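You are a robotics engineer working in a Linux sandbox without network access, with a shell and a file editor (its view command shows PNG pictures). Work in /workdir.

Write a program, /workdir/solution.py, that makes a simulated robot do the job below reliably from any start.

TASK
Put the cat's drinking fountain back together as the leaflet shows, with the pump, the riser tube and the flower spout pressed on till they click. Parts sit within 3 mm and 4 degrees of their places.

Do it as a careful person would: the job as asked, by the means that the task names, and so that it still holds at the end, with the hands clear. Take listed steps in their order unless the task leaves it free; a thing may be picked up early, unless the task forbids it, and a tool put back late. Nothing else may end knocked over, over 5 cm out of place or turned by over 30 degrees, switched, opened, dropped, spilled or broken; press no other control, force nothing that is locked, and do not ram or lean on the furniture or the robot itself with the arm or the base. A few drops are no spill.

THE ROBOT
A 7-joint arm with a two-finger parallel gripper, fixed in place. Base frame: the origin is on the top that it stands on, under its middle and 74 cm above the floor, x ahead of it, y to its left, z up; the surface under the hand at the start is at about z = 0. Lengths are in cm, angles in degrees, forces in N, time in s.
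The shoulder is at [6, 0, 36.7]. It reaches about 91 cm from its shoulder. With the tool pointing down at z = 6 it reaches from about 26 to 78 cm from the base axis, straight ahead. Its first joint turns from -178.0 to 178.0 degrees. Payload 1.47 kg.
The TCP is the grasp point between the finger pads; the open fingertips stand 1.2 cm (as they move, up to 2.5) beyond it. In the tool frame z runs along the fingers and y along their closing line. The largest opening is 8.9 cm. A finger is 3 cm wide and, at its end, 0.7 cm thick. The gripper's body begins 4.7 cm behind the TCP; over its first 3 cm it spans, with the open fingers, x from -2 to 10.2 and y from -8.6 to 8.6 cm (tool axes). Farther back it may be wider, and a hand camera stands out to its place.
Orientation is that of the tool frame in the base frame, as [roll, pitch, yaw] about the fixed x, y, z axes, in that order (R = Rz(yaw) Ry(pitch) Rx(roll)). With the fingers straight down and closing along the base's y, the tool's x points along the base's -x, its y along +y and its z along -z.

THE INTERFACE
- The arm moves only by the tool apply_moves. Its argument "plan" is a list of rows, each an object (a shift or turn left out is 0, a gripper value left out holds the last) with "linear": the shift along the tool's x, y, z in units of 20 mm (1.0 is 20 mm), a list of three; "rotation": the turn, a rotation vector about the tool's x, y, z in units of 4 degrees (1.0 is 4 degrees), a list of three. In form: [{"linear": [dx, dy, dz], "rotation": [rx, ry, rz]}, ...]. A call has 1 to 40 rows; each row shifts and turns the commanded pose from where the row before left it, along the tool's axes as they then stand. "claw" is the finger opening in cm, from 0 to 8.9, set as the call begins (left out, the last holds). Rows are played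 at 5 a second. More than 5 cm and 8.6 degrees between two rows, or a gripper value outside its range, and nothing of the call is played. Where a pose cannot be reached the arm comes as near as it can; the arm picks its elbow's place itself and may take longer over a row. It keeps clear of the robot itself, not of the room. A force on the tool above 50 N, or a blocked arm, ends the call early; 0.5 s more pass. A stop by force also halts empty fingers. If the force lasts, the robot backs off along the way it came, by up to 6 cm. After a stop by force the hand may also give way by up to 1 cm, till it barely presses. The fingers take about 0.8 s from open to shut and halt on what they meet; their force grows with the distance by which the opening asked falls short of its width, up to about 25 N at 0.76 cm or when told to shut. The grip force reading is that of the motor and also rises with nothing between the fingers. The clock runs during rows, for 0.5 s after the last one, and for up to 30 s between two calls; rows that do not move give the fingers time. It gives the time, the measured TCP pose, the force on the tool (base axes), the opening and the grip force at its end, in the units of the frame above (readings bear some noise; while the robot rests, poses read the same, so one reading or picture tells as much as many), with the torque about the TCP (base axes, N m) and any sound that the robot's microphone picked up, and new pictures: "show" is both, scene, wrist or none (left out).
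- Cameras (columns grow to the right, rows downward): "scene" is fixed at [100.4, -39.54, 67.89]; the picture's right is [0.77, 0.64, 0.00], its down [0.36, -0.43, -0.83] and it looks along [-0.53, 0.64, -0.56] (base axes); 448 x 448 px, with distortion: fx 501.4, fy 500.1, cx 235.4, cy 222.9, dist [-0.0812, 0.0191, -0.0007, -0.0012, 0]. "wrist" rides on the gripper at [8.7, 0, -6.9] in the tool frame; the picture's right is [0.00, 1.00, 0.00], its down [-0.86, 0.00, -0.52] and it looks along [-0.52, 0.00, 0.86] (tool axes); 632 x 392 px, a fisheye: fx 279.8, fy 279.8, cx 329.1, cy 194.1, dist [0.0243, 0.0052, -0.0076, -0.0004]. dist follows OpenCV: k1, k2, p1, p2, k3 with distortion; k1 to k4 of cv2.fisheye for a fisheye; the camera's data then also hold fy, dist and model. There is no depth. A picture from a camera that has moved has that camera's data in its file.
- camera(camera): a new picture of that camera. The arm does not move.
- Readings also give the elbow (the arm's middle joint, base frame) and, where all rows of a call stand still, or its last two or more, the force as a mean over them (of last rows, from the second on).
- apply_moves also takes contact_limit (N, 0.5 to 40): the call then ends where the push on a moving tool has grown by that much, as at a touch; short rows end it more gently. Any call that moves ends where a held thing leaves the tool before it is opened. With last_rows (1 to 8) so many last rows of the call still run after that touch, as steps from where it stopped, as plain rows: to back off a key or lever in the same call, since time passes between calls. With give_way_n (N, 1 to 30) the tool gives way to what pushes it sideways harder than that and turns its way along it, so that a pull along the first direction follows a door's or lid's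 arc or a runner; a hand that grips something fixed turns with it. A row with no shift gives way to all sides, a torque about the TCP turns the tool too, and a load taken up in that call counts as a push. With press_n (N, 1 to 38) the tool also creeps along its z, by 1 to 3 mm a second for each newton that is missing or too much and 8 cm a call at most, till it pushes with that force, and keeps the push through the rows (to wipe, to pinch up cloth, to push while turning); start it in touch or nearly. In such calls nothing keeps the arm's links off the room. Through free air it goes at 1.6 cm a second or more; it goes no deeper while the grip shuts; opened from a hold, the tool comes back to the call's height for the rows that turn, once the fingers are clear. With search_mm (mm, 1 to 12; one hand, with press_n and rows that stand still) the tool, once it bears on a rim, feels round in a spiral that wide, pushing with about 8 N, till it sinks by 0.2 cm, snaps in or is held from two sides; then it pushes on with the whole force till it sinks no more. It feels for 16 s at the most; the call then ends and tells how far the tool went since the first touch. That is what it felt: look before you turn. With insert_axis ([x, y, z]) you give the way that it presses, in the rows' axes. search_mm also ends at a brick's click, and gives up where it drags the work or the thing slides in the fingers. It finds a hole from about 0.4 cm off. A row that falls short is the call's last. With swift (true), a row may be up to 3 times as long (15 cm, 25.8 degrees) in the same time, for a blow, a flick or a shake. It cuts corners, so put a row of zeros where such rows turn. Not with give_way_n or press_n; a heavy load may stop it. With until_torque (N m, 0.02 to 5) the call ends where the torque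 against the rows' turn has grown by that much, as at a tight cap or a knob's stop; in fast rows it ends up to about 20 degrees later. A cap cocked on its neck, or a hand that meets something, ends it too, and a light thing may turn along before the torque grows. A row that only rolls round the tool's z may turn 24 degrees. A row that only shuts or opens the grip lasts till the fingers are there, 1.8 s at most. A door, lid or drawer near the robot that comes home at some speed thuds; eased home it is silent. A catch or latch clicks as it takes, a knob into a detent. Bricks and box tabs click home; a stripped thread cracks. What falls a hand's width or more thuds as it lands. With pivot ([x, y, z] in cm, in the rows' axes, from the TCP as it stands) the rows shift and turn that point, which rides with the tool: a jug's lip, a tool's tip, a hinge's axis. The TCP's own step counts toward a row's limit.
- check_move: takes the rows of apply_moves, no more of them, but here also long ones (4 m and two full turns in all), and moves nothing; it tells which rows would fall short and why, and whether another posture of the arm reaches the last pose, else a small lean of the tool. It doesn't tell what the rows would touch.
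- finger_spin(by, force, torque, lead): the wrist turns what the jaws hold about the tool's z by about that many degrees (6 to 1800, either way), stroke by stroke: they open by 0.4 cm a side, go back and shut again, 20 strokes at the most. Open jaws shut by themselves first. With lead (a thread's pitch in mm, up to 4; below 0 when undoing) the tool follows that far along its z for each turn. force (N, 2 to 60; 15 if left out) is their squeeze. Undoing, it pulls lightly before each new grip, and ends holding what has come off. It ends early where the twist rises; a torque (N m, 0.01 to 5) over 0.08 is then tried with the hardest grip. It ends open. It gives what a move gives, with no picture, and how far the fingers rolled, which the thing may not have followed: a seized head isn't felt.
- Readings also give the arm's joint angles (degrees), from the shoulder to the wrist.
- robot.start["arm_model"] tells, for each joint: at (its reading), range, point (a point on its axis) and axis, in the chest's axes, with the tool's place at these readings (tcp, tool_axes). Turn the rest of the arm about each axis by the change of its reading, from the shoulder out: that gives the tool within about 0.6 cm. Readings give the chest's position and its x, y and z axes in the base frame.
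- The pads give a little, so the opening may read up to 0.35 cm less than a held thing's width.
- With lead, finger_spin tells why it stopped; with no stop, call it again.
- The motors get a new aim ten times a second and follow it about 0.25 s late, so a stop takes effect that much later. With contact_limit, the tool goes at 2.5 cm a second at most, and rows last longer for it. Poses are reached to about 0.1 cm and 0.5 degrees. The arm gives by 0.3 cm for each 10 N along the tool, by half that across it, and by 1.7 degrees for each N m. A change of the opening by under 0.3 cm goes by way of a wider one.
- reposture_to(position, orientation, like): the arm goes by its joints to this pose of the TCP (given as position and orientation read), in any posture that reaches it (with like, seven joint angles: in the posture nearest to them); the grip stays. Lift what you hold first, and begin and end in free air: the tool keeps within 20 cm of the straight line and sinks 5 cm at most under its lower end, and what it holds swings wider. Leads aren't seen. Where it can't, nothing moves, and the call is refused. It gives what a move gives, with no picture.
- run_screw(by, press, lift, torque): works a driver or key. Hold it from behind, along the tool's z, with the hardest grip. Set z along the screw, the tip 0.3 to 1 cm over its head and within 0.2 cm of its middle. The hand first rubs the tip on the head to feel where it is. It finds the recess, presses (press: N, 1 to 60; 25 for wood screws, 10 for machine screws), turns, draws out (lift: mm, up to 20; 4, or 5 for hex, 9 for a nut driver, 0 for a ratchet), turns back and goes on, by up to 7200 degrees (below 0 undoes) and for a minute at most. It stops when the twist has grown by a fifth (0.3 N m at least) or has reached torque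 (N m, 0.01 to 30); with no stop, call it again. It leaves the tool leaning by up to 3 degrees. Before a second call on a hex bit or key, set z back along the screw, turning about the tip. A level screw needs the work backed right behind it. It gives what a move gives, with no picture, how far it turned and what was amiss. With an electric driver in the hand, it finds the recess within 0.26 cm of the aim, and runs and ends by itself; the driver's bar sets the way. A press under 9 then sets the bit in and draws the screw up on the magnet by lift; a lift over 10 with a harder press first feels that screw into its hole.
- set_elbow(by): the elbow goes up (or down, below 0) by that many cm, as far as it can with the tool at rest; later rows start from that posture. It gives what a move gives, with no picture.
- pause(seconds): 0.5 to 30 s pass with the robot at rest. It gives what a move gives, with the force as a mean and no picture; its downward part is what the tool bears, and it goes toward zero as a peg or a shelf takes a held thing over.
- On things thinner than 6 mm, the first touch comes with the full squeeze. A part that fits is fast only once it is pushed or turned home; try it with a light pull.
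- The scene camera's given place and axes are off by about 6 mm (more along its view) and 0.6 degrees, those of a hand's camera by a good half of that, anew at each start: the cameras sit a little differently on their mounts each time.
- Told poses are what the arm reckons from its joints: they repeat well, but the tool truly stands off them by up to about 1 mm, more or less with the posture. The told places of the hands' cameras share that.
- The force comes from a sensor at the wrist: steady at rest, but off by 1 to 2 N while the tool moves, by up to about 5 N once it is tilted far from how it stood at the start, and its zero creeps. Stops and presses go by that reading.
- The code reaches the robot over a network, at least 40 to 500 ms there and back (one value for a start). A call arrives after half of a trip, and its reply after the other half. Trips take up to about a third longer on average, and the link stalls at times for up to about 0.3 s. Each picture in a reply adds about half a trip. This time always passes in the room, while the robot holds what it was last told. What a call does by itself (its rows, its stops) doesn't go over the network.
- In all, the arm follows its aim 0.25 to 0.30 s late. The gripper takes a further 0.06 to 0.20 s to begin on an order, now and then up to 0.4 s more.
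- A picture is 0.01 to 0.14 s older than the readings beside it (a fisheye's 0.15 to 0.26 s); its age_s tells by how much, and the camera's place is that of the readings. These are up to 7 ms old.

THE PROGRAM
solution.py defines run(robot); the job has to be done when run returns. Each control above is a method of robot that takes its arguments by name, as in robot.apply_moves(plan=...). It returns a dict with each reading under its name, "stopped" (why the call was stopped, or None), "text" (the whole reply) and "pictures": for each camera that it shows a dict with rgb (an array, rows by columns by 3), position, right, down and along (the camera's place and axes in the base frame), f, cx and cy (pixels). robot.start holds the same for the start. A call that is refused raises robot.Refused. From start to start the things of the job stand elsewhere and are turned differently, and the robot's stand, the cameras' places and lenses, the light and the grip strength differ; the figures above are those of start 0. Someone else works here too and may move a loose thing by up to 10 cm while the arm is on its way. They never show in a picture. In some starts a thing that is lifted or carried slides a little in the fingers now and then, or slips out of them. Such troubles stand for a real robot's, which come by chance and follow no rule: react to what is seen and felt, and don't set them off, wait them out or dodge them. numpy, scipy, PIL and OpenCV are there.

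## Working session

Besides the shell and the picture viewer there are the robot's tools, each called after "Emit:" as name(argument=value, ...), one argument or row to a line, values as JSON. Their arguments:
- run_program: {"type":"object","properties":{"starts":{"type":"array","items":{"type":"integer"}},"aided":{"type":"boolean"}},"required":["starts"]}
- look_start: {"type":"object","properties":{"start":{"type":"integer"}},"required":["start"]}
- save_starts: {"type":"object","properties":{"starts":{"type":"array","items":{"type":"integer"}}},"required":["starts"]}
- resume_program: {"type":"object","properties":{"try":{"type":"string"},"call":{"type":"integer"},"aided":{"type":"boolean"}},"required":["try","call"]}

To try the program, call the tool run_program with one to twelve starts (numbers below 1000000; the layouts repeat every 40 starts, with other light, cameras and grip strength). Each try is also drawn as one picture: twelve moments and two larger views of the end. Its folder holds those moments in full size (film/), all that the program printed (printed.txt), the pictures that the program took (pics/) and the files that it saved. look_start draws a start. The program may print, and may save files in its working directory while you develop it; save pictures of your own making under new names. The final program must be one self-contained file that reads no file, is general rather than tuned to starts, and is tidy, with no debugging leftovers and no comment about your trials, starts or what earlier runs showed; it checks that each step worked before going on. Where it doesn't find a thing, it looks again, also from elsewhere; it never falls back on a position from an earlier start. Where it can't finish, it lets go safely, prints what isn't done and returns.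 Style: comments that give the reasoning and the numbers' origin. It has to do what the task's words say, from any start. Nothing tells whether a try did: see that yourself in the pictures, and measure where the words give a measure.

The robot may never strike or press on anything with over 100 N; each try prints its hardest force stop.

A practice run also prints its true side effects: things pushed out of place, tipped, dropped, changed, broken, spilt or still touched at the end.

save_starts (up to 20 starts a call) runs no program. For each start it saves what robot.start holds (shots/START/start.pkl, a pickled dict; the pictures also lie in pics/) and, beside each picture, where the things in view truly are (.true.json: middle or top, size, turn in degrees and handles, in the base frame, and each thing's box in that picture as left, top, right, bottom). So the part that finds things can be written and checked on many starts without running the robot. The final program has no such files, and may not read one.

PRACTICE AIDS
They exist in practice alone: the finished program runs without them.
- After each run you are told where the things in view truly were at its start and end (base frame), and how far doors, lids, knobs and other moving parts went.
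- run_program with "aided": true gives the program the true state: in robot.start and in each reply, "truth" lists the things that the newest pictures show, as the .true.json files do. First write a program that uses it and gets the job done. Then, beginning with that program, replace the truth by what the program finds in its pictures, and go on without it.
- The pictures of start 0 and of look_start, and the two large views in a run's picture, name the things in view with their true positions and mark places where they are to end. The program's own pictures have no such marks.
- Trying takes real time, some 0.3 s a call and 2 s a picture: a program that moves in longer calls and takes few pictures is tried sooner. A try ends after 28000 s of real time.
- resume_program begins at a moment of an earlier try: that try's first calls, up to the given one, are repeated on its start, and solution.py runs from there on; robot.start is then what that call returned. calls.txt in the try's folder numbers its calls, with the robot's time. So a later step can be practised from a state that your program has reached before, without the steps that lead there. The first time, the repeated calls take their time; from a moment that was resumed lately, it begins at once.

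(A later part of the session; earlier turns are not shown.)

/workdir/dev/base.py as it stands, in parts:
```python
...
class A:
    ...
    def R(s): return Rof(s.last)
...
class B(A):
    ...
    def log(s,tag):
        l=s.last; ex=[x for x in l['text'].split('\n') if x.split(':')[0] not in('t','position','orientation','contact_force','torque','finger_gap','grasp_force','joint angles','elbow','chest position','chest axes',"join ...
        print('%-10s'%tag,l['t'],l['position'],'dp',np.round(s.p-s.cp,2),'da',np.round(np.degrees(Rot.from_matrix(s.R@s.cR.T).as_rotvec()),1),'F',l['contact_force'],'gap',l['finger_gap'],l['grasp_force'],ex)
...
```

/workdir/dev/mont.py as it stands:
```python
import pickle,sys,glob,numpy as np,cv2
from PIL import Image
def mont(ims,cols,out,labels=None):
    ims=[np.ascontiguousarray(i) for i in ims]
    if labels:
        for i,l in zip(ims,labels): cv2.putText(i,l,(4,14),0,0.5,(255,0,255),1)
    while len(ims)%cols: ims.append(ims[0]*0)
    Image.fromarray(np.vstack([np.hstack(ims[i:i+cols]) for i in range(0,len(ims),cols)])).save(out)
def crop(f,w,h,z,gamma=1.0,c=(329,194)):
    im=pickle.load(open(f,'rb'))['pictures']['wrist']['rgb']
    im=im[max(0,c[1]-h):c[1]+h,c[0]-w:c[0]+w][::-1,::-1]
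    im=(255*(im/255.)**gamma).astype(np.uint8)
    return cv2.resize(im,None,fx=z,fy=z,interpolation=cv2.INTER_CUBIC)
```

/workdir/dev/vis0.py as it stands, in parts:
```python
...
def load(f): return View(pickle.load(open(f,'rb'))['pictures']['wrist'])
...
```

View /workdir/view/a.png

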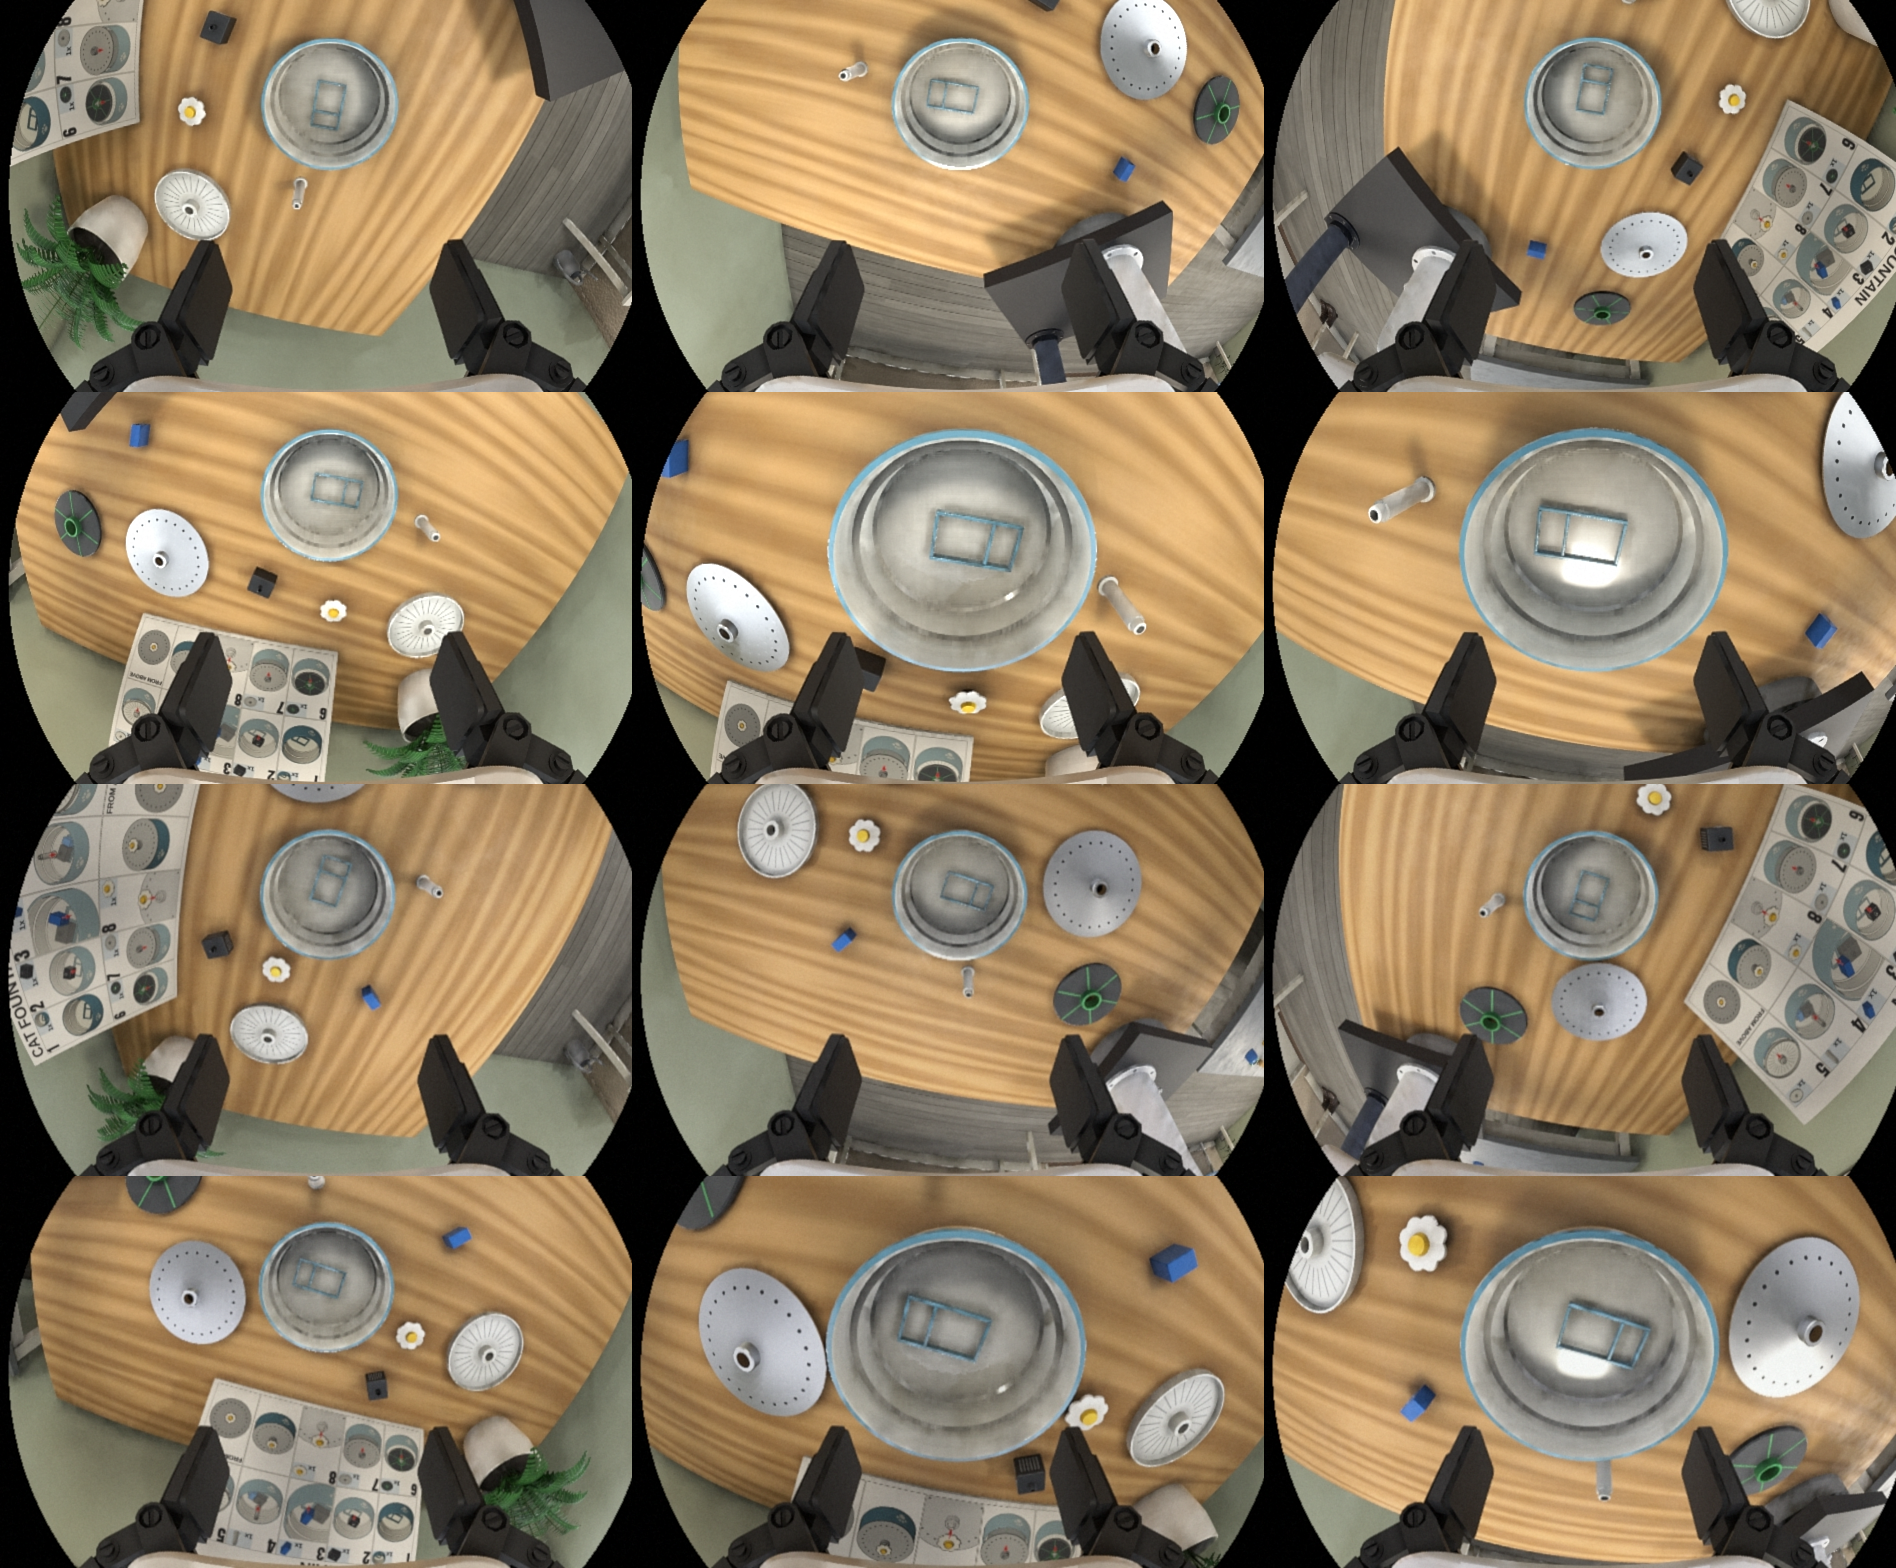

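```bash
cd /workdir; mkdir -p src; cat > src/1_head.py <<'E'
"""Puts the cat's drinking fountain together in the leaflet's order.

The leaflet shows: the pump into the large cell on the basin's floor, the foam into the small
cell beside it, the riser tube onto the pump's outlet, then carrier, carbon filter and lid over
the tube, and last the flower onto the tube's top.

Things are found by their colours and then placed exactly by fitting their edges in the hand
camera's pictures. Lengths are in cm, angles in degrees, forces in N, all in the base frame.
Sizes of the parts and of the hand were measured in close pictures and by touch.
"""
from dataclasses import dataclass, field

import cv2
import numpy as np
from scipy.ndimage import gaussian_filter1d
from scipy.spatial.transform import Rotation

UP = np.array([0.0, 0.0, 1.0])


# ---------------------------------------------------------------- geometry

def turn(rotvec):
    return Rotation.from_rotvec(rotvec, degrees=True).as_matrix()


def turn_of(matrix):
    return Rotation.from_matrix(matrix).as_rotvec(degrees=True)


def wrap(angle, period=360.0):
    return (angle + period / 2) % period - period / 2


def heading(angle):
    return np.array([np.cos(np.radians(angle)), np.sin(np.radians(angle)), 0.0])


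def bearing(vector):
    return np.degrees(np.arctan2(vector[1], vector[0]))


def at_height(point, z):
    return np.array([point[0], point[1], z], float)


def apart(a, b):
    """Distance on the table's plane."""
    return float(np.hypot(a[0] - b[0], a[1] - b[1]))


def ramp(x, zero, one):
    return np.clip((x - zero) / (one - zero), 0, 1)


@dataclass
class Pose:
    """A frame. A part's frame lies in the middle of its underside, with z up."""
    p: np.ndarray
    R: np.ndarray = field(default_factory=lambda: np.eye(3))

    def __matmul__(self, other):
        return Pose(self.p + self.R @ other.p, self.R @ other.R)

    def inverse(self):
        return Pose(-self.R.T @ self.p, self.R.T)

    def of(self, points):
        return self.p + np.asarray(points, float) @ self.R.T

    def shifted(self, by):
        return Pose(self.p + by, self.R)

    @property
    def yaw(self):
        return bearing(self.R[:, 0])

    @property
    def tilt(self):
        return np.degrees(np.arccos(np.clip(self.R[2, 2], -1, 1)))


def upright(point, yaw=0.0, z=0.0):
    return Pose(at_height(point, z), turn(yaw * UP))

E
cat > src/2_view.py <<'E'

# ---------------------------------------------------------------- pictures

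CAMERA_MOUNT = Pose(np.array([8.7, 0.0, -6.9]),
                    np.array([[0, -0.8551, -0.5184], [1, 0, 0], [0, -0.5184, 0.8551]]))
# Against the table's wood, neutral grey has these log(red/green) and log(blue/green).
GREY = np.array([-0.24, 0.39])


def fingertip(gap):
    """How far the fingertips stand beyond the TCP; they swing forward as they shut."""
    return float(np.interp(gap, [0, 1.5, 2.6, 3.4, 4.5, 5.5, 7, 8.9],
                           [2.45, 2.54, 2.53, 2.47, 2.36, 2.2, 1.88, 1.24]))


def finger_blocks(gap):
    """Corners of the convex pieces of both fingers, in the tool's axes."""
    # Each section: distance behind the tip, half width, inner and outer side from the pad.
    pieces = (((0, 1.5, 0, 0.7), (1.8, 1.5, 0, 0.8)),
              ((1.8, 1.5, 0, 1.3), (3.8, 1.5, 0, 1.4)),
              ((3.8, 1.6, 0, 1.9), (5.3, 1.6, 0.2, 3.3), (7.0, 1.8, 0.2, 4.1)))
    return [np.array([[sx * half, side * (gap / 2 + y), fingertip(gap) - back]
                      for back, half, *sides in piece for y in sides for sx in (-1, 1)])
            for piece in pieces for side in (-1, 1)]


class View:
    """A picture with its camera. Colours are taken relative to the table's wood, which makes
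    them independent of the light and the camera's colour cast."""

    def __init__(self, picture, gap=None, mount=np.zeros(6), wood=None):
        self.rgb = picture["rgb"]
        axes = np.column_stack([picture["right"], picture["down"], picture["along"]])
        self.told = Pose(np.array(picture["position"], float), Rotation.from_matrix(axes).as_matrix())
        self.focal = np.array([picture["f"], picture.get("fy", picture["f"])])
        self.centre = np.array([picture["cx"], picture["cy"]])
        self.dist = np.array(picture.get("dist", np.zeros(5)), float)
        self.fisheye = picture.get("model") == "fisheye"
        self.set_mount(mount)
        self.valid = np.ones(self.rgb.shape[:2], np.uint8)
        if gap is not None:
            self._mask_hand(gap)
        hsv = cv2.cvtColor(self.rgb, cv2.COLOR_RGB2HSV)
        orange = (hsv[..., 0] >= 7) & (hsv[..., 0] <= 25) & (hsv[..., 1] > 75) & (hsv[..., 2] > 60)
        enough = orange.mean() > 0.05 or wood is None
        self.wood = np.median(self.rgb[orange], 0) if enough else wood
        # Balanced so that grey has three equal values and the wood's green is 128.
        balance = 128 / self.wood / np.exp([GREY[0], 0, GREY[1]])
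        red, green, blue = cv2.split((self.rgb * balance).astype(np.float32))
        self.channels = {"light": (red + green + blue) / 3, "cool": blue - red,
                         "green": green - (red + blue) / 2, "yellow": (red + green) / 2 - blue}
        self._classes = None

    def set_mount(self, mount):
        """Corrects the told camera pose by a shift and a turn in the camera's own axes."""
        self.camera = self.told @ Pose(mount[:3], turn(mount[3:]))

    def _mask_hand(self, gap):
        tool = self.told @ CAMERA_MOUNT.inverse()
        for block in finger_blocks(gap):
            hull = cv2.convexHull(np.round(self.project(tool.of(block))).astype(np.int32))
            cv2.fillConvexPoly(self.valid, hull, 0)
        rows, columns = np.indices(self.valid.shape)
        # The hand's body fills the last rows, and the lens's circle ends at 1.1 rad.
        self.valid[-30:] = 0
        self.valid[np.hypot(columns - self.centre[0], rows - self.centre[1]) > 1.1 * self.focal[0]] = 0
        self.valid = cv2.erode(self.valid, np.ones((7, 7), np.uint8))

    def project(self, points):
        q = (points - self.camera.p) @ self.camera.R
        k = self.dist
        if self.fisheye:
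            side = np.hypot(q[..., 0], q[..., 1]) + 1e-9
            a = np.minimum(np.arctan2(side, q[..., 2]), 1.5)
            a2 = a * a
            m = q[..., :2] * (a * (1 + a2 * (k[0] + a2 * (k[1] + a2 * (k[2] + a2 * k[3])))) / side)[..., None]
        else:
            m = q[..., :2] / np.maximum(q[..., 2:], 1e-3)
            r2 = np.minimum((m * m).sum(-1, keepdims=True), 1.5)
            m = m * (1 + r2 * (k[0] + r2 * k[1]))
        return m * self.focal + self.centre

    @staticmethod
    def sample(image, pixels):
        pixels = np.clip(pixels, -9, 9999).astype(np.float32)
        return cv2.remap(image, pixels[..., 0], pixels[..., 1], cv2.INTER_LINEAR)

    def sees(self, pixels):
        return self.sample(self.valid, pixels) > 0

    @property
    def classes(self):
        """For each colour class, how well each pixel fits it, from 0 to 1."""
        if self._classes is None:
            smooth = cv2.GaussianBlur(self.rgb.astype(np.float32), (0, 0), 0.6)
            logs = np.log((smooth + 4) / (self.wood + 4)).astype(np.float32)
            level = logs[..., 1]
            u, v = logs[..., 0] - level, logs[..., 2] - level
            cool = (u * GREY[0] + v * GREY[1]) / (GREY @ GREY)      # wood 0, grey 1, foam 2.5
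            green = -(u * GREY[1] - v * GREY[0]) / np.hypot(*GREY)  # 0 from wood to grey
            plain = ramp(np.abs(green), 0.2, 0.1)
            grey = plain * ramp(cool, 0.3, 0.6) * ramp(cool, 1.7, 1.35)
            found = {"wood": plain * ramp(cool, 0.55, 0.3) * ramp(level, -1.6, -1.2),
                     "pale": grey * ramp(level, -0.75, -0.35),
                     "dark": grey * ramp(level, -0.05, -0.35),
                     "teal": ramp(cool, 1.0, 1.3) * ramp(green, 0.04, 0.1) * ramp(cool, 2.3, 2.0),
                     "blue": ramp(cool, 1.4, 1.9),
                     "green": ramp(green, 0.15, 0.35) * ramp(cool, -0.2, 0.2) * ramp(cool, 1.7, 1.3),
                     "yellow": ramp(cool, -0.1, -0.4) * ramp(green, 0.1, 0.2)}
            self._classes = {name: image.astype(np.float32) for name, image in found.items()}
        return self._classes


# ---------------------------------------------------------------- finding things by colour

# What each thing shows when seen from above: rings of (class, height, inner and outer radius,
# share of the ring that must be of that class). The wood around a thing tells it from its
# picture on the leaflet.
LOOKS = {
    "basin": (("teal", 7.2, 7.9, 8.6, 0.5), ("pale", 7.2, 0, 7.2, 0.6), ("wood", 0, 9.5, 12, 0.5)),
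    "pump": (("dark", 1.2, 0, 1.4, 1), ("dark", 2.4, 0, 1.5, 1), ("wood", 0, 3, 4, 0.7)),
    "foam": (("blue", 1.2, 0, 0.9, 1), ("blue", 2.4, 0, 0.8, 1), ("wood", 0, 2.4, 3.4, 0.6)),
    "tube": (("pale", 1.2, 0, 0.6, 1), ("pale", 4, 0, 0.6, 1), ("pale", 5.5, 0, 0.6, 1),
             ("wood", 0, 1.5, 2.5, 0.7), ("wood", 5.5, 1.2, 2, 0.5)),
    "carrier": (("pale", 1.2, 2, 6, 0.95), ("pale", 1.2, 6.8, 7.6, 1), ("wood", 0, 8, 8.8, 0.9)),
    "filter": (("dark", 1.2, 2.5, 6.6, 0.85), ("green", 2.4, 1.2, 2.1, 0.6), ("wood", 0, 7.4, 8.6, 0.6)),
    "lid": (("pale", 1.2, 2, 6, 0.9), ("pale", 1.2, 7.7, 8.4, 1), ("wood", 0, 8.9, 9.7, 0.8)),
    "flower": (("yellow", 2.4, 0, 0.7, 1), ("pale", 2, 1.3, 1.9, 0.9), ("wood", 0, 2.7, 3.7, 0.6)),
}


class Chart:
    """A square of the table on which the colours of several views are brought together."""

    def __init__(self, views, middle, reach, cell):
        self.views, self.cell = views, cell
        steps = np.arange(-reach, reach + cell / 2, cell)
        self.xy = np.stack(np.meshgrid(middle[0] + steps, middle[1] + steps, indexing="ij"), -1)
        self._pixels, self._layers = {}, {}

    def layer(self, name, z):
        """How far the views agree on a class at this height. Wood counts if any view sees it,
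        as the others may have had something in their way."""
        if z not in self._pixels:
            points = np.dstack([self.xy, np.full(self.xy.shape[:2], z)])
            self._pixels[z] = []
            for view in self.views:
                pixels = view.project(points)
                sharpness = (view.focal[0] / np.linalg.norm(points - view.camera.p, axis=-1)) ** 2
                self._pixels[z].append((pixels, view.sees(pixels) * sharpness))
        if (name, z) not in self._layers:
            weights = np.array([weight for _, weight in self._pixels[z]])
            values = np.array([view.sample(view.classes[name], pixels)
                               for view, (pixels, _) in zip(self.views, self._pixels[z])])
            seen = weights.sum(0)
            merged = (values * (weights > 0)).max(0) if name == "wood" else (values * weights).sum(0) / (seen + 1e-9)
            self._layers[name, z] = merged.astype(np.float32), (seen > 0).astype(np.float32)
        return self._layers[name, z]

    def score(self, look):
        total = 1.0
        for name, z, inner, outer, share in look:
            steps = np.arange(-int(outer / self.cell), int(outer / self.cell) + 1) * self.cell
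            radius = np.hypot(*np.meshgrid(steps, steps))
            ring = ((radius >= inner) & (radius <= outer)).astype(np.float32)
            value, seen = (cv2.filter2D(a, -1, ring / ring.sum(), borderType=cv2.BORDER_CONSTANT)
                           for a in self.layer(name, z))
            # A ring may be half out of view; a small slope above the share keeps the peak sharp.
            mean = np.maximum(value, 0) / np.maximum(seen, 0.5)
            total = total * (0.85 * np.minimum(mean / share, 1) + 0.15 * mean)
        return total

    def candidates(self, look, taken=(), count=3, least=0.12):
        """The best places as (score, point), outside the taken circles (point, radius)."""
        score = self.score(look)
        for point, radius in taken:
            score[np.linalg.norm(self.xy - point[:2], axis=-1) < radius] = 0
        found = []
        while len(found) < count and score.max() > least:
            best = np.unravel_index(score.argmax(), score.shape)
            away = np.linalg.norm(self.xy - self.xy[best], axis=-1)
            top = (away < 1.5) & (score > 0.93 * score[best])
            found.append((float(score[best]), at_height(self.xy[top].mean(0), 0)))
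            score[away < 4] = 0
        return found

E
cat > dev/lib.py <<'E'
import sys,glob,pickle,json,time
sys.path.insert(0,'/workdir/dev')
from mont import *
exec(''.join(open(f).read() for f in sorted(glob.glob('/workdir/src/*.py'))))
NM={'basin':'basin','pump':'pump','block':'foam','tube':'tube','carrier':'carrier','filter':'filter','lid':'lid','spout':'flower','leaflet':'leaflet','fern':'fern'}
def truths(ts): return {NM[t['name'].split()[-1]]:t for t in ts}
def start_truth(s):
    T={}
    for c in('scene','wrist'): T.update(truths(json.load(open(f'/workdir/shots/{s%40}/pics/000_{c}.true.json'))['things']))
    return T
def pk(f,gap=8.88,**k):
    r=pickle.load(open(f,'rb')); c=list(r['pictures'])[0]
    return View(r['pictures'][c],gap if c=='wrist' else None,**k)
E
cat > dev/t1.py <<'E'
from lib import *
np.set_printoptions(precision=2,suppress=True,linewidth=200)
print('basin from start pictures')
o=[]
for s in range(40):
    d=pickle.load(open(f'/workdir/shots/{s}/start.pkl','rb')); T=start_truth(s)
    vs=[View(d['pictures']['scene'])]
    c=Chart(vs,(35,0),75,.5).candidates(LOOKS['basin'],least=.02)
    o.append('%d:%s'%(s,','.join('%.2f/%.1f'%(a,apart(p,T['basin']['centre'])) for a,p in c[:2])))
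print('  '.join(o))
for d in sorted(glob.glob('/workdir/runs/008_*')):
    s=int(d.split('start')[1]); T=start_truth(s); t0=time.time()
    vs=[pk(f'{d}/high{i}.pkl') for i in range(4)]
    ch=Chart(vs,T['basin']['centre'],68,.4); o=[]
    for n in LOOKS:
        c=ch.candidates(LOOKS[n],least=.05); o.append(n[:4]+' '+','.join('%.2f/%.1f'%(a,apart(p,T[n]['centre'])) for a,p in c[:2]))
    print(s,' | '.join(o),'%.1fs'%(time.time()-t0))
ims=[]
for g in (8.9,5.5,3.4,1.5):
    v=pk(f'/workdir/runs/006_start10/gap{g}.pkl',g); im=v.rgb.copy(); im[cv2.Canny(v.valid*255,50,100)>0]=(255,0,0); ims.append((255*(im/255.)**.6).astype(np.uint8))
mont(ims,2,'/workdir/view/a.png')
E
cd dev; python3 t1.py
```

```text
basin from start pictures
0:0.71/2.0,0.61/2.8  1:0.79/0.3,0.60/4.2  2:0.78/0.3,0.21/4.3  3:0.71/1.5,0.37/5.3  4:0.75/1.1,0.21/4.4  5:0.64/1.0,0.52/3.7  6:0.75/0.8,0.43/4.4  7:0.73/0.9,0.25/3.6  8:0.66/1.3,0.33/5.5  9:0.66/0.7,0.36/4.4  10:0.64/1.6,0.35/4.1  11:0.70/1.2,0.31/5.1  12:0.76/1.8,0.42/5.3  13:0.70/2.9,0.58/6.5  14:0.69/0.9,0.32/4.9  15:0.43/0.7,0.16/4.1  16:0.65/0.4,0.27/4.2  17:0.74/0.4,0.64/4.3  18:0.66/1.7,0.35/5.5  19:0.69/1.6,0.37/3.5  20:0.65/0.9,0.53/4.7  21:0.66/1.1,0.22/5.0  22:0.73/2.2,0.41/5.7  23:0.77/1.6,0.45/5.3  24:0.64/1.4,0.39/5.0  25:0.69/0.8,0.49/3.8  26:0.76/0.4,0.61/4.7  27:0.69/1.2,0.34/4.9  28:0.80/0.4,0.33/4.4  29:0.75/0.7,0.37/4.4  30:0.64/2.8,0.59/6.3  31:0.78/0.7,0.24/4.5  32:0.72/1.0,0.23/5.0  33:0.69/1.0,0.34/4.6  34:0.78/0.6,0.26/4.0  35:0.68/1.9,0.34/5.8  36:0.63/0.9,0.34/4.6  37:0.68/0.4,0.56/3.6  38:0.64/0.2,0.23/4.0  39:0.71/0.7,0.47/4.6
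0 basi 0.36/0.3,0.19/42.2 | pump 1.00/69.1,0.99/0.4 | foam 0.94/0.2 | tube 0.92/0.6,0.57/32.6 | carr 0.92/0.4,0.73/29.6 | filt 0.79/0.3,0.49/110.0 | lid 0.94/0.4,0.86/22.8 | flow 0.67/0.2 0.7s
1 basi 0.42/0.2,0.20/35.0 | pump 0.82/78.5,0.80/66.8 | foam 0.81/0.4 | tube 0.70/0.6,0.65/57.6 | carr 0.78/0.7,0.58/52.8 | filt 0.73/0.7,0.24/98.0 | lid 0.95/0.3,0.83/23.4 | flow 0.68/0.0 0.6s
11 basi 0.47/0.0,0.14/47.2 | pump 0.99/71.0,0.99/78.7 | foam 0.90/0.6 | tube 0.95/0.5,0.56/32.0 | carr 0.90/0.4,0.58/51.7 | filt 0.82/0.8,0.33/4.5 | lid 0.96/0.5,0.92/22.4 | flow 0.85/0.1 0.6s
12 basi 0.32/0.1,0.16/44.4 | pump 0.96/0.3,0.81/71.3 | foam 0.64/0.4 | tube 0.90/0.3,0.60/18.6 | carr 0.87/0.2,0.62/48.7 | filt 0.80/0.7,0.29/109.0 | lid 0.95/21.8,0.77/0.5 | flow 0.33/0.6 0.6s
2 basi 0.58/0.0,0.18/42.5 | pump 0.96/0.3,0.87/80.6 | foam 0.87/0.1 | tube 0.94/0.3,0.64/10.0 | carr 0.83/0.2,0.59/26.0 | filt 0.77/1.3,0.23/5.2 | lid 0.88/0.7,0.82/24.9 | flow 0.63/0.4 0.6s
3 basi 0.31/0.3,0.23/46.6 | pump 0.90/0.3,0.88/50.3 | foam 0.87/0.1 | tube 0.69/0.6,0.59/30.8 | carr 0.73/0.3,0.59/49.4 | filt 0.76/0.7,0.35/93.7 | lid 0.76/0.3,0.58/65.1 | flow 0.38/0.5 0.5s
4 basi 0.65/0.0,0.40/70.7 | pump 0.99/0.4,0.84/38.6 | foam 0.93/0.3 | tube 0.95/0.4,0.64/29.0 | carr 0.70/0.3,0.61/28.1 | filt 0.82/0.1,0.41/106.6 | lid 0.95/26.7,0.91/0.1 | flow 0.86/0.2,0.05/48.6 0.5s
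5 basi 0.47/72.7,0.37/65.2 | pump 0.96/62.9,0.95/62.6 | foam 0.69/0.3 | tube 0.63/0.7,0.60/42.1 | carr 0.67/0.4,0.61/52.1 | filt 0.74/0.7,0.20/4.7 | lid 0.73/0.7,0.59/66.6 | flow 0.28/0.3 0.6s
6 basi 0.31/0.1,0.17/41.2 | pump 0.92/0.3,0.79/34.2 | foam 0.71/0.2 | tube 0.57/19.0,0.55/24.5 | carr 0.81/0.5,0.71/51.3 | filt 0.80/0.9,0.23/4.3 | lid 0.69/0.7,0.59/68.5 | flow 0.28/0.3 0.6s
7 basi 0.40/0.2,0.13/75.0 | pump 0.98/0.3,0.84/50.4 | foam 0.84/0.1 | tube 0.92/1.0,0.71/57.1 | carr 0.73/0.2,0.63/39.9 | filt 0.89/0.3,0.27/102.9 | lid 0.90/0.2,0.86/27.9 | flow 0.81/0.3 0.6s
8 basi 0.69/0.0,0.15/44.7 | pump 0.98/98.0,0.98/96.3 | foam 0.89/0.2 | tube 0.97/0.1,0.58/19.6 | carr 0.90/1.0,0.56/35.0 | filt 0.85/0.2,0.49/99.8 | lid 0.97/0.1,0.89/23.0 | flow 0.82/0.2,0.05/69.8 0.6s
9 basi 0.31/0.2,0.12/53.8 | pump 0.98/0.2,0.96/79.6 | foam 0.77/0.2 | tube 0.90/0.6,0.61/36.6 | carr 0.87/0.7,0.64/50.0 | filt 0.84/0.4,0.24/4.2 | lid 0.92/0.4,0.87/21.1 | flow 0.62/0.3 0.6s
```

View /workdir/view/a.png

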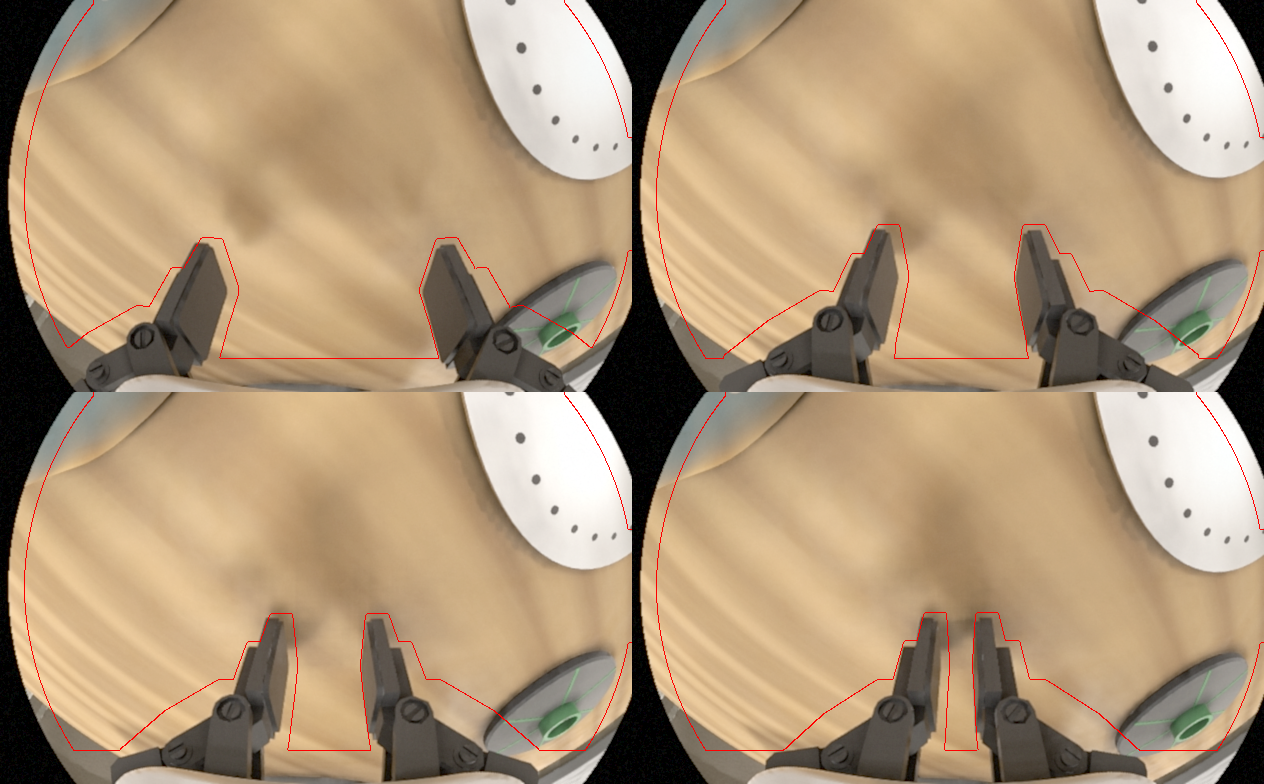

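```bash
cd /workdir && ls && cat src/1_head.py && cat src/2_view.py
```

```text
dev
pics
runs
shots
solution.py
src
start0
tab.py
tab.txt
tab2.py
view
"""Puts the cat's drinking fountain together in the leaflet's order.

The leaflet shows: the pump into the large cell on the basin's floor, the foam into the small
cell beside it, the riser tube onto the pump's outlet, then carrier, carbon filter and lid over
the tube, and last the flower onto the tube's top.

Things are found by their colours and then placed exactly by fitting their edges in the hand
camera's pictures. Lengths are in cm, angles in degrees, forces in N, all in the base frame.
Sizes of the parts and of the hand were measured in close pictures and by touch.
"""
from dataclasses import dataclass, field

import cv2
import numpy as np
from scipy.ndimage import gaussian_filter1d
from scipy.spatial.transform import Rotation

UP = np.array([0.0, 0.0, 1.0])


# ---------------------------------------------------------------- geometry

def turn(rotvec):
    return Rotation.from_rotvec(rotvec, degrees=True).as_matrix()


def turn_of(matrix):
    return Rotation.from_matrix(matrix).as_rotvec(degrees=True)


def wrap(angle, period=360.0):
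    return (angle + period / 2) % period - period / 2


def heading(angle):
    return np.array([np.cos(np.radians(angle)), np.sin(np.radians(angle)), 0.0])


def bearing(vector):
    return np.degrees(np.arctan2(vector[1], vector[0]))


def at_height(point, z):
    return np.array([point[0], point[1], z], float)


def apart(a, b):
    """Distance on the table's plane."""
    return float(np.hypot(a[0] - b[0], a[1] - b[1]))


def ramp(x, zero, one):
    return np.clip((x - zero) / (one - zero), 0, 1)


@dataclass
class Pose:
    """A frame. A part's frame lies in the middle of its underside, with z up."""
    p: np.ndarray
    R: np.ndarray = field(default_factory=lambda: np.eye(3))

    def __matmul__(self, other):
        return Pose(self.p + self.R @ other.p, self.R @ other.R)

    def inverse(self):
        return Pose(-self.R.T @ self.p, self.R.T)

    def of(self, points):
        return self.p + np.asarray(points, float) @ self.R.T

    def shifted(self, by):
        return Pose(self.p + by, self.R)

    @property
    def yaw(self):
        return bearing(self.R[:, 0])

    @property
    def tilt(self):
        return np.degrees(np.arccos(np.clip(self.R[2, 2], -1, 1)))


def upright(point, yaw=0.0, z=0.0):
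    return Pose(at_height(point, z), turn(yaw * UP))


# ---------------------------------------------------------------- pictures

CAMERA_MOUNT = Pose(np.array([8.7, 0.0, -6.9]),
                    np.array([[0, -0.8551, -0.5184], [1, 0, 0], [0, -0.5184, 0.8551]]))
# Against the table's wood, neutral grey has these log(red/green) and log(blue/green).
GREY = np.array([-0.24, 0.39])


def fingertip(gap):
    """How far the fingertips stand beyond the TCP; they swing forward as they shut."""
    return float(np.interp(gap, [0, 1.5, 2.6, 3.4, 4.5, 5.5, 7, 8.9],
                           [2.45, 2.54, 2.53, 2.47, 2.36, 2.2, 1.88, 1.24]))


def finger_blocks(gap):
    """Corners of the convex pieces of both fingers, in the tool's axes."""
    # Each section: distance behind the tip, half width, inner and outer side from the pad.
    pieces = (((0, 1.5, 0, 0.7), (1.8, 1.5, 0, 0.8)),
              ((1.8, 1.5, 0, 1.3), (3.8, 1.5, 0, 1.4)),
              ((3.8, 1.6, 0, 1.9), (5.3, 1.6, 0.2, 3.3), (7.0, 1.8, 0.2, 4.1)))
    return [np.array([[sx * half, side * (gap / 2 + y), fingertip(gap) - back]
                      for back, half, *sides in piece for y in sides for sx in (-1, 1)])
            for piece in pieces for side in (-1, 1)]


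class View:
    """A picture with its camera. Colours are taken relative to the table's wood, which makes
    them independent of the light and the camera's colour cast."""

    def __init__(self, picture, gap=None, mount=np.zeros(6), wood=None):
        self.rgb = picture["rgb"]
        axes = np.column_stack([picture["right"], picture["down"], picture["along"]])
        self.told = Pose(np.array(picture["position"], float), Rotation.from_matrix(axes).as_matrix())
        self.focal = np.array([picture["f"], picture.get("fy", picture["f"])])
        self.centre = np.array([picture["cx"], picture["cy"]])
        self.dist = np.array(picture.get("dist", np.zeros(5)), float)
        self.fisheye = picture.get("model") == "fisheye"
        self.set_mount(mount)
        self.valid = np.ones(self.rgb.shape[:2], np.uint8)
        if gap is not None:
            self._mask_hand(gap)
        hsv = cv2.cvtColor(self.rgb, cv2.COLOR_RGB2HSV)
        orange = (hsv[..., 0] >= 7) & (hsv[..., 0] <= 25) & (hsv[..., 1] > 75) & (hsv[..., 2] > 60)
        enough = orange.mean() > 0.05 or wood is None
        self.wood = np.median(self.rgb[orange], 0) if enough else wood
        # Balanced so that grey has three equal values and the wood's green is 128.
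        balance = 128 / self.wood / np.exp([GREY[0], 0, GREY[1]])
        red, green, blue = cv2.split((self.rgb * balance).astype(np.float32))
        self.channels = {"light": (red + green + blue) / 3, "cool": blue - red,
                         "green": green - (red + blue) / 2, "yellow": (red + green) / 2 - blue}
        self._classes = None

    def set_mount(self, mount):
        """Corrects the told camera pose by a shift and a turn in the camera's own axes."""
        self.camera = self.told @ Pose(mount[:3], turn(mount[3:]))

    def _mask_hand(self, gap):
        tool = self.told @ CAMERA_MOUNT.inverse()
        for block in finger_blocks(gap):
            hull = cv2.convexHull(np.round(self.project(tool.of(block))).astype(np.int32))
            cv2.fillConvexPoly(self.valid, hull, 0)
        rows, columns = np.indices(self.valid.shape)
        # The hand's body fills the last rows, and the lens's circle ends at 1.1 rad.
        self.valid[-30:] = 0
        self.valid[np.hypot(columns - self.centre[0], rows - self.centre[1]) > 1.1 * self.focal[0]] = 0
        self.valid = cv2.erode(self.valid, np.ones((7, 7), np.uint8))

    def project(self, points):
        q = (points - self.camera.p) @ self.camera.R
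        k = self.dist
        if self.fisheye:
            side = np.hypot(q[..., 0], q[..., 1]) + 1e-9
            a = np.minimum(np.arctan2(side, q[..., 2]), 1.5)
            a2 = a * a
            m = q[..., :2] * (a * (1 + a2 * (k[0] + a2 * (k[1] + a2 * (k[2] + a2 * k[3])))) / side)[..., None]
        else:
            m = q[..., :2] / np.maximum(q[..., 2:], 1e-3)
            r2 = np.minimum((m * m).sum(-1, keepdims=True), 1.5)
            m = m * (1 + r2 * (k[0] + r2 * k[1]))
        return m * self.focal + self.centre

    @staticmethod
    def sample(image, pixels):
        pixels = np.clip(pixels, -9, 9999).astype(np.float32)
        return cv2.remap(image, pixels[..., 0], pixels[..., 1], cv2.INTER_LINEAR)

    def sees(self, pixels):
        return self.sample(self.valid, pixels) > 0

    @property
    def classes(self):
        """For each colour class, how well each pixel fits it, from 0 to 1."""
        if self._classes is None:
            smooth = cv2.GaussianBlur(self.rgb.astype(np.float32), (0, 0), 0.6)
            logs = np.log((smooth + 4) / (self.wood + 4)).astype(np.float32)
            level = logs[..., 1]
            u, v = logs[..., 0] - level, logs[..., 2] - level
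            cool = (u * GREY[0] + v * GREY[1]) / (GREY @ GREY)      # wood 0, grey 1, foam 2.5
            green = -(u * GREY[1] - v * GREY[0]) / np.hypot(*GREY)  # 0 from wood to grey
            plain = ramp(np.abs(green), 0.2, 0.1)
            grey = plain * ramp(cool, 0.3, 0.6) * ramp(cool, 1.7, 1.35)
            found = {"wood": plain * ramp(cool, 0.55, 0.3) * ramp(level, -1.6, -1.2),
                     "pale": grey * ramp(level, -0.75, -0.35),
                     "dark": grey * ramp(level, -0.05, -0.35),
                     "teal": ramp(cool, 1.0, 1.3) * ramp(green, 0.04, 0.1) * ramp(cool, 2.3, 2.0),
                     "blue": ramp(cool, 1.4, 1.9),
                     "green": ramp(green, 0.15, 0.35) * ramp(cool, -0.2, 0.2) * ramp(cool, 1.7, 1.3),
                     "yellow": ramp(cool, -0.1, -0.4) * ramp(green, 0.1, 0.2)}
            self._classes = {name: image.astype(np.float32) for name, image in found.items()}
        return self._classes


# ---------------------------------------------------------------- finding things by colour

# What each thing shows when seen from above: rings of (class, height, inner and outer radius,
# share of the ring that must be of that class). The wood around a thing tells it from its
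# picture on the leaflet.
LOOKS = {
    "basin": (("teal", 7.2, 7.9, 8.6, 0.5), ("pale", 7.2, 0, 7.2, 0.6), ("wood", 0, 9.5, 12, 0.5)),
    "pump": (("dark", 1.2, 0, 1.4, 1), ("dark", 2.4, 0, 1.5, 1), ("wood", 0, 3, 4, 0.7)),
    "foam": (("blue", 1.2, 0, 0.9, 1), ("blue", 2.4, 0, 0.8, 1), ("wood", 0, 2.4, 3.4, 0.6)),
    "tube": (("pale", 1.2, 0, 0.6, 1), ("pale", 4, 0, 0.6, 1), ("pale", 5.5, 0, 0.6, 1),
             ("wood", 0, 1.5, 2.5, 0.7), ("wood", 5.5, 1.2, 2, 0.5)),
    "carrier": (("pale", 1.2, 2, 6, 0.95), ("pale", 1.2, 6.8, 7.6, 1), ("wood", 0, 8, 8.8, 0.9)),
    "filter": (("dark", 1.2, 2.5, 6.6, 0.85), ("green", 2.4, 1.2, 2.1, 0.6), ("wood", 0, 7.4, 8.6, 0.6)),
    "lid": (("pale", 1.2, 2, 6, 0.9), ("pale", 1.2, 7.7, 8.4, 1), ("wood", 0, 8.9, 9.7, 0.8)),
    "flower": (("yellow", 2.4, 0, 0.7, 1), ("pale", 2, 1.3, 1.9, 0.9), ("wood", 0, 2.7, 3.7, 0.6)),
}


class Chart:
    """A square of the table on which the colours of several views are brought together."""

    def __init__(self, views, middle, reach, cell):
        self.views, self.cell = views, cell
        steps = np.arange(-reach, reach + cell / 2, cell)
        self.xy = np.stack(np.meshgrid(middle[0] + steps, middle[1] + steps, indexing="ij"), -1)
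        self._pixels, self._layers = {}, {}

    def layer(self, name, z):
        """How far the views agree on a class at this height. Wood counts if any view sees it,
        as the others may have had something in their way."""
        if z not in self._pixels:
            points = np.dstack([self.xy, np.full(self.xy.shape[:2], z)])
            self._pixels[z] = []
            for view in self.views:
                pixels = view.project(points)
                sharpness = (view.focal[0] / np.linalg.norm(points - view.camera.p, axis=-1)) ** 2
                self._pixels[z].append((pixels, view.sees(pixels) * sharpness))
        if (name, z) not in self._layers:
            weights = np.array([weight for _, weight in self._pixels[z]])
            values = np.array([view.sample(view.classes[name], pixels)
                               for view, (pixels, _) in zip(self.views, self._pixels[z])])
            seen = weights.sum(0)
            merged = (values * (weights > 0)).max(0) if name == "wood" else (values * weights).sum(0) / (seen + 1e-9)
            self._layers[name, z] = merged.astype(np.float32), (seen > 0).astype(np.float32)
        return self._layers[name, z]

    def score(self, look):
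        total = 1.0
        for name, z, inner, outer, share in look:
            steps = np.arange(-int(outer / self.cell), int(outer / self.cell) + 1) * self.cell
            radius = np.hypot(*np.meshgrid(steps, steps))
            ring = ((radius >= inner) & (radius <= outer)).astype(np.float32)
            value, seen = (cv2.filter2D(a, -1, ring / ring.sum(), borderType=cv2.BORDER_CONSTANT)
                           for a in self.layer(name, z))
            # A ring may be half out of view; a small slope above the share keeps the peak sharp.
            mean = np.maximum(value, 0) / np.maximum(seen, 0.5)
            total = total * (0.85 * np.minimum(mean / share, 1) + 0.15 * mean)
        return total

    def candidates(self, look, taken=(), count=3, least=0.12):
        """The best places as (score, point), outside the taken circles (point, radius)."""
        score = self.score(look)
        for point, radius in taken:
            score[np.linalg.norm(self.xy - point[:2], axis=-1) < radius] = 0
        found = []
        while len(found) < count and score.max() > least:
            best = np.unravel_index(score.argmax(), score.shape)
            away = np.linalg.norm(self.xy - self.xy[best], axis=-1)
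            top = (away < 1.5) & (score > 0.93 * score[best])
            found.append((float(score[best]), at_height(self.xy[top].mean(0), 0)))
            score[away < 4] = 0
        return found
```

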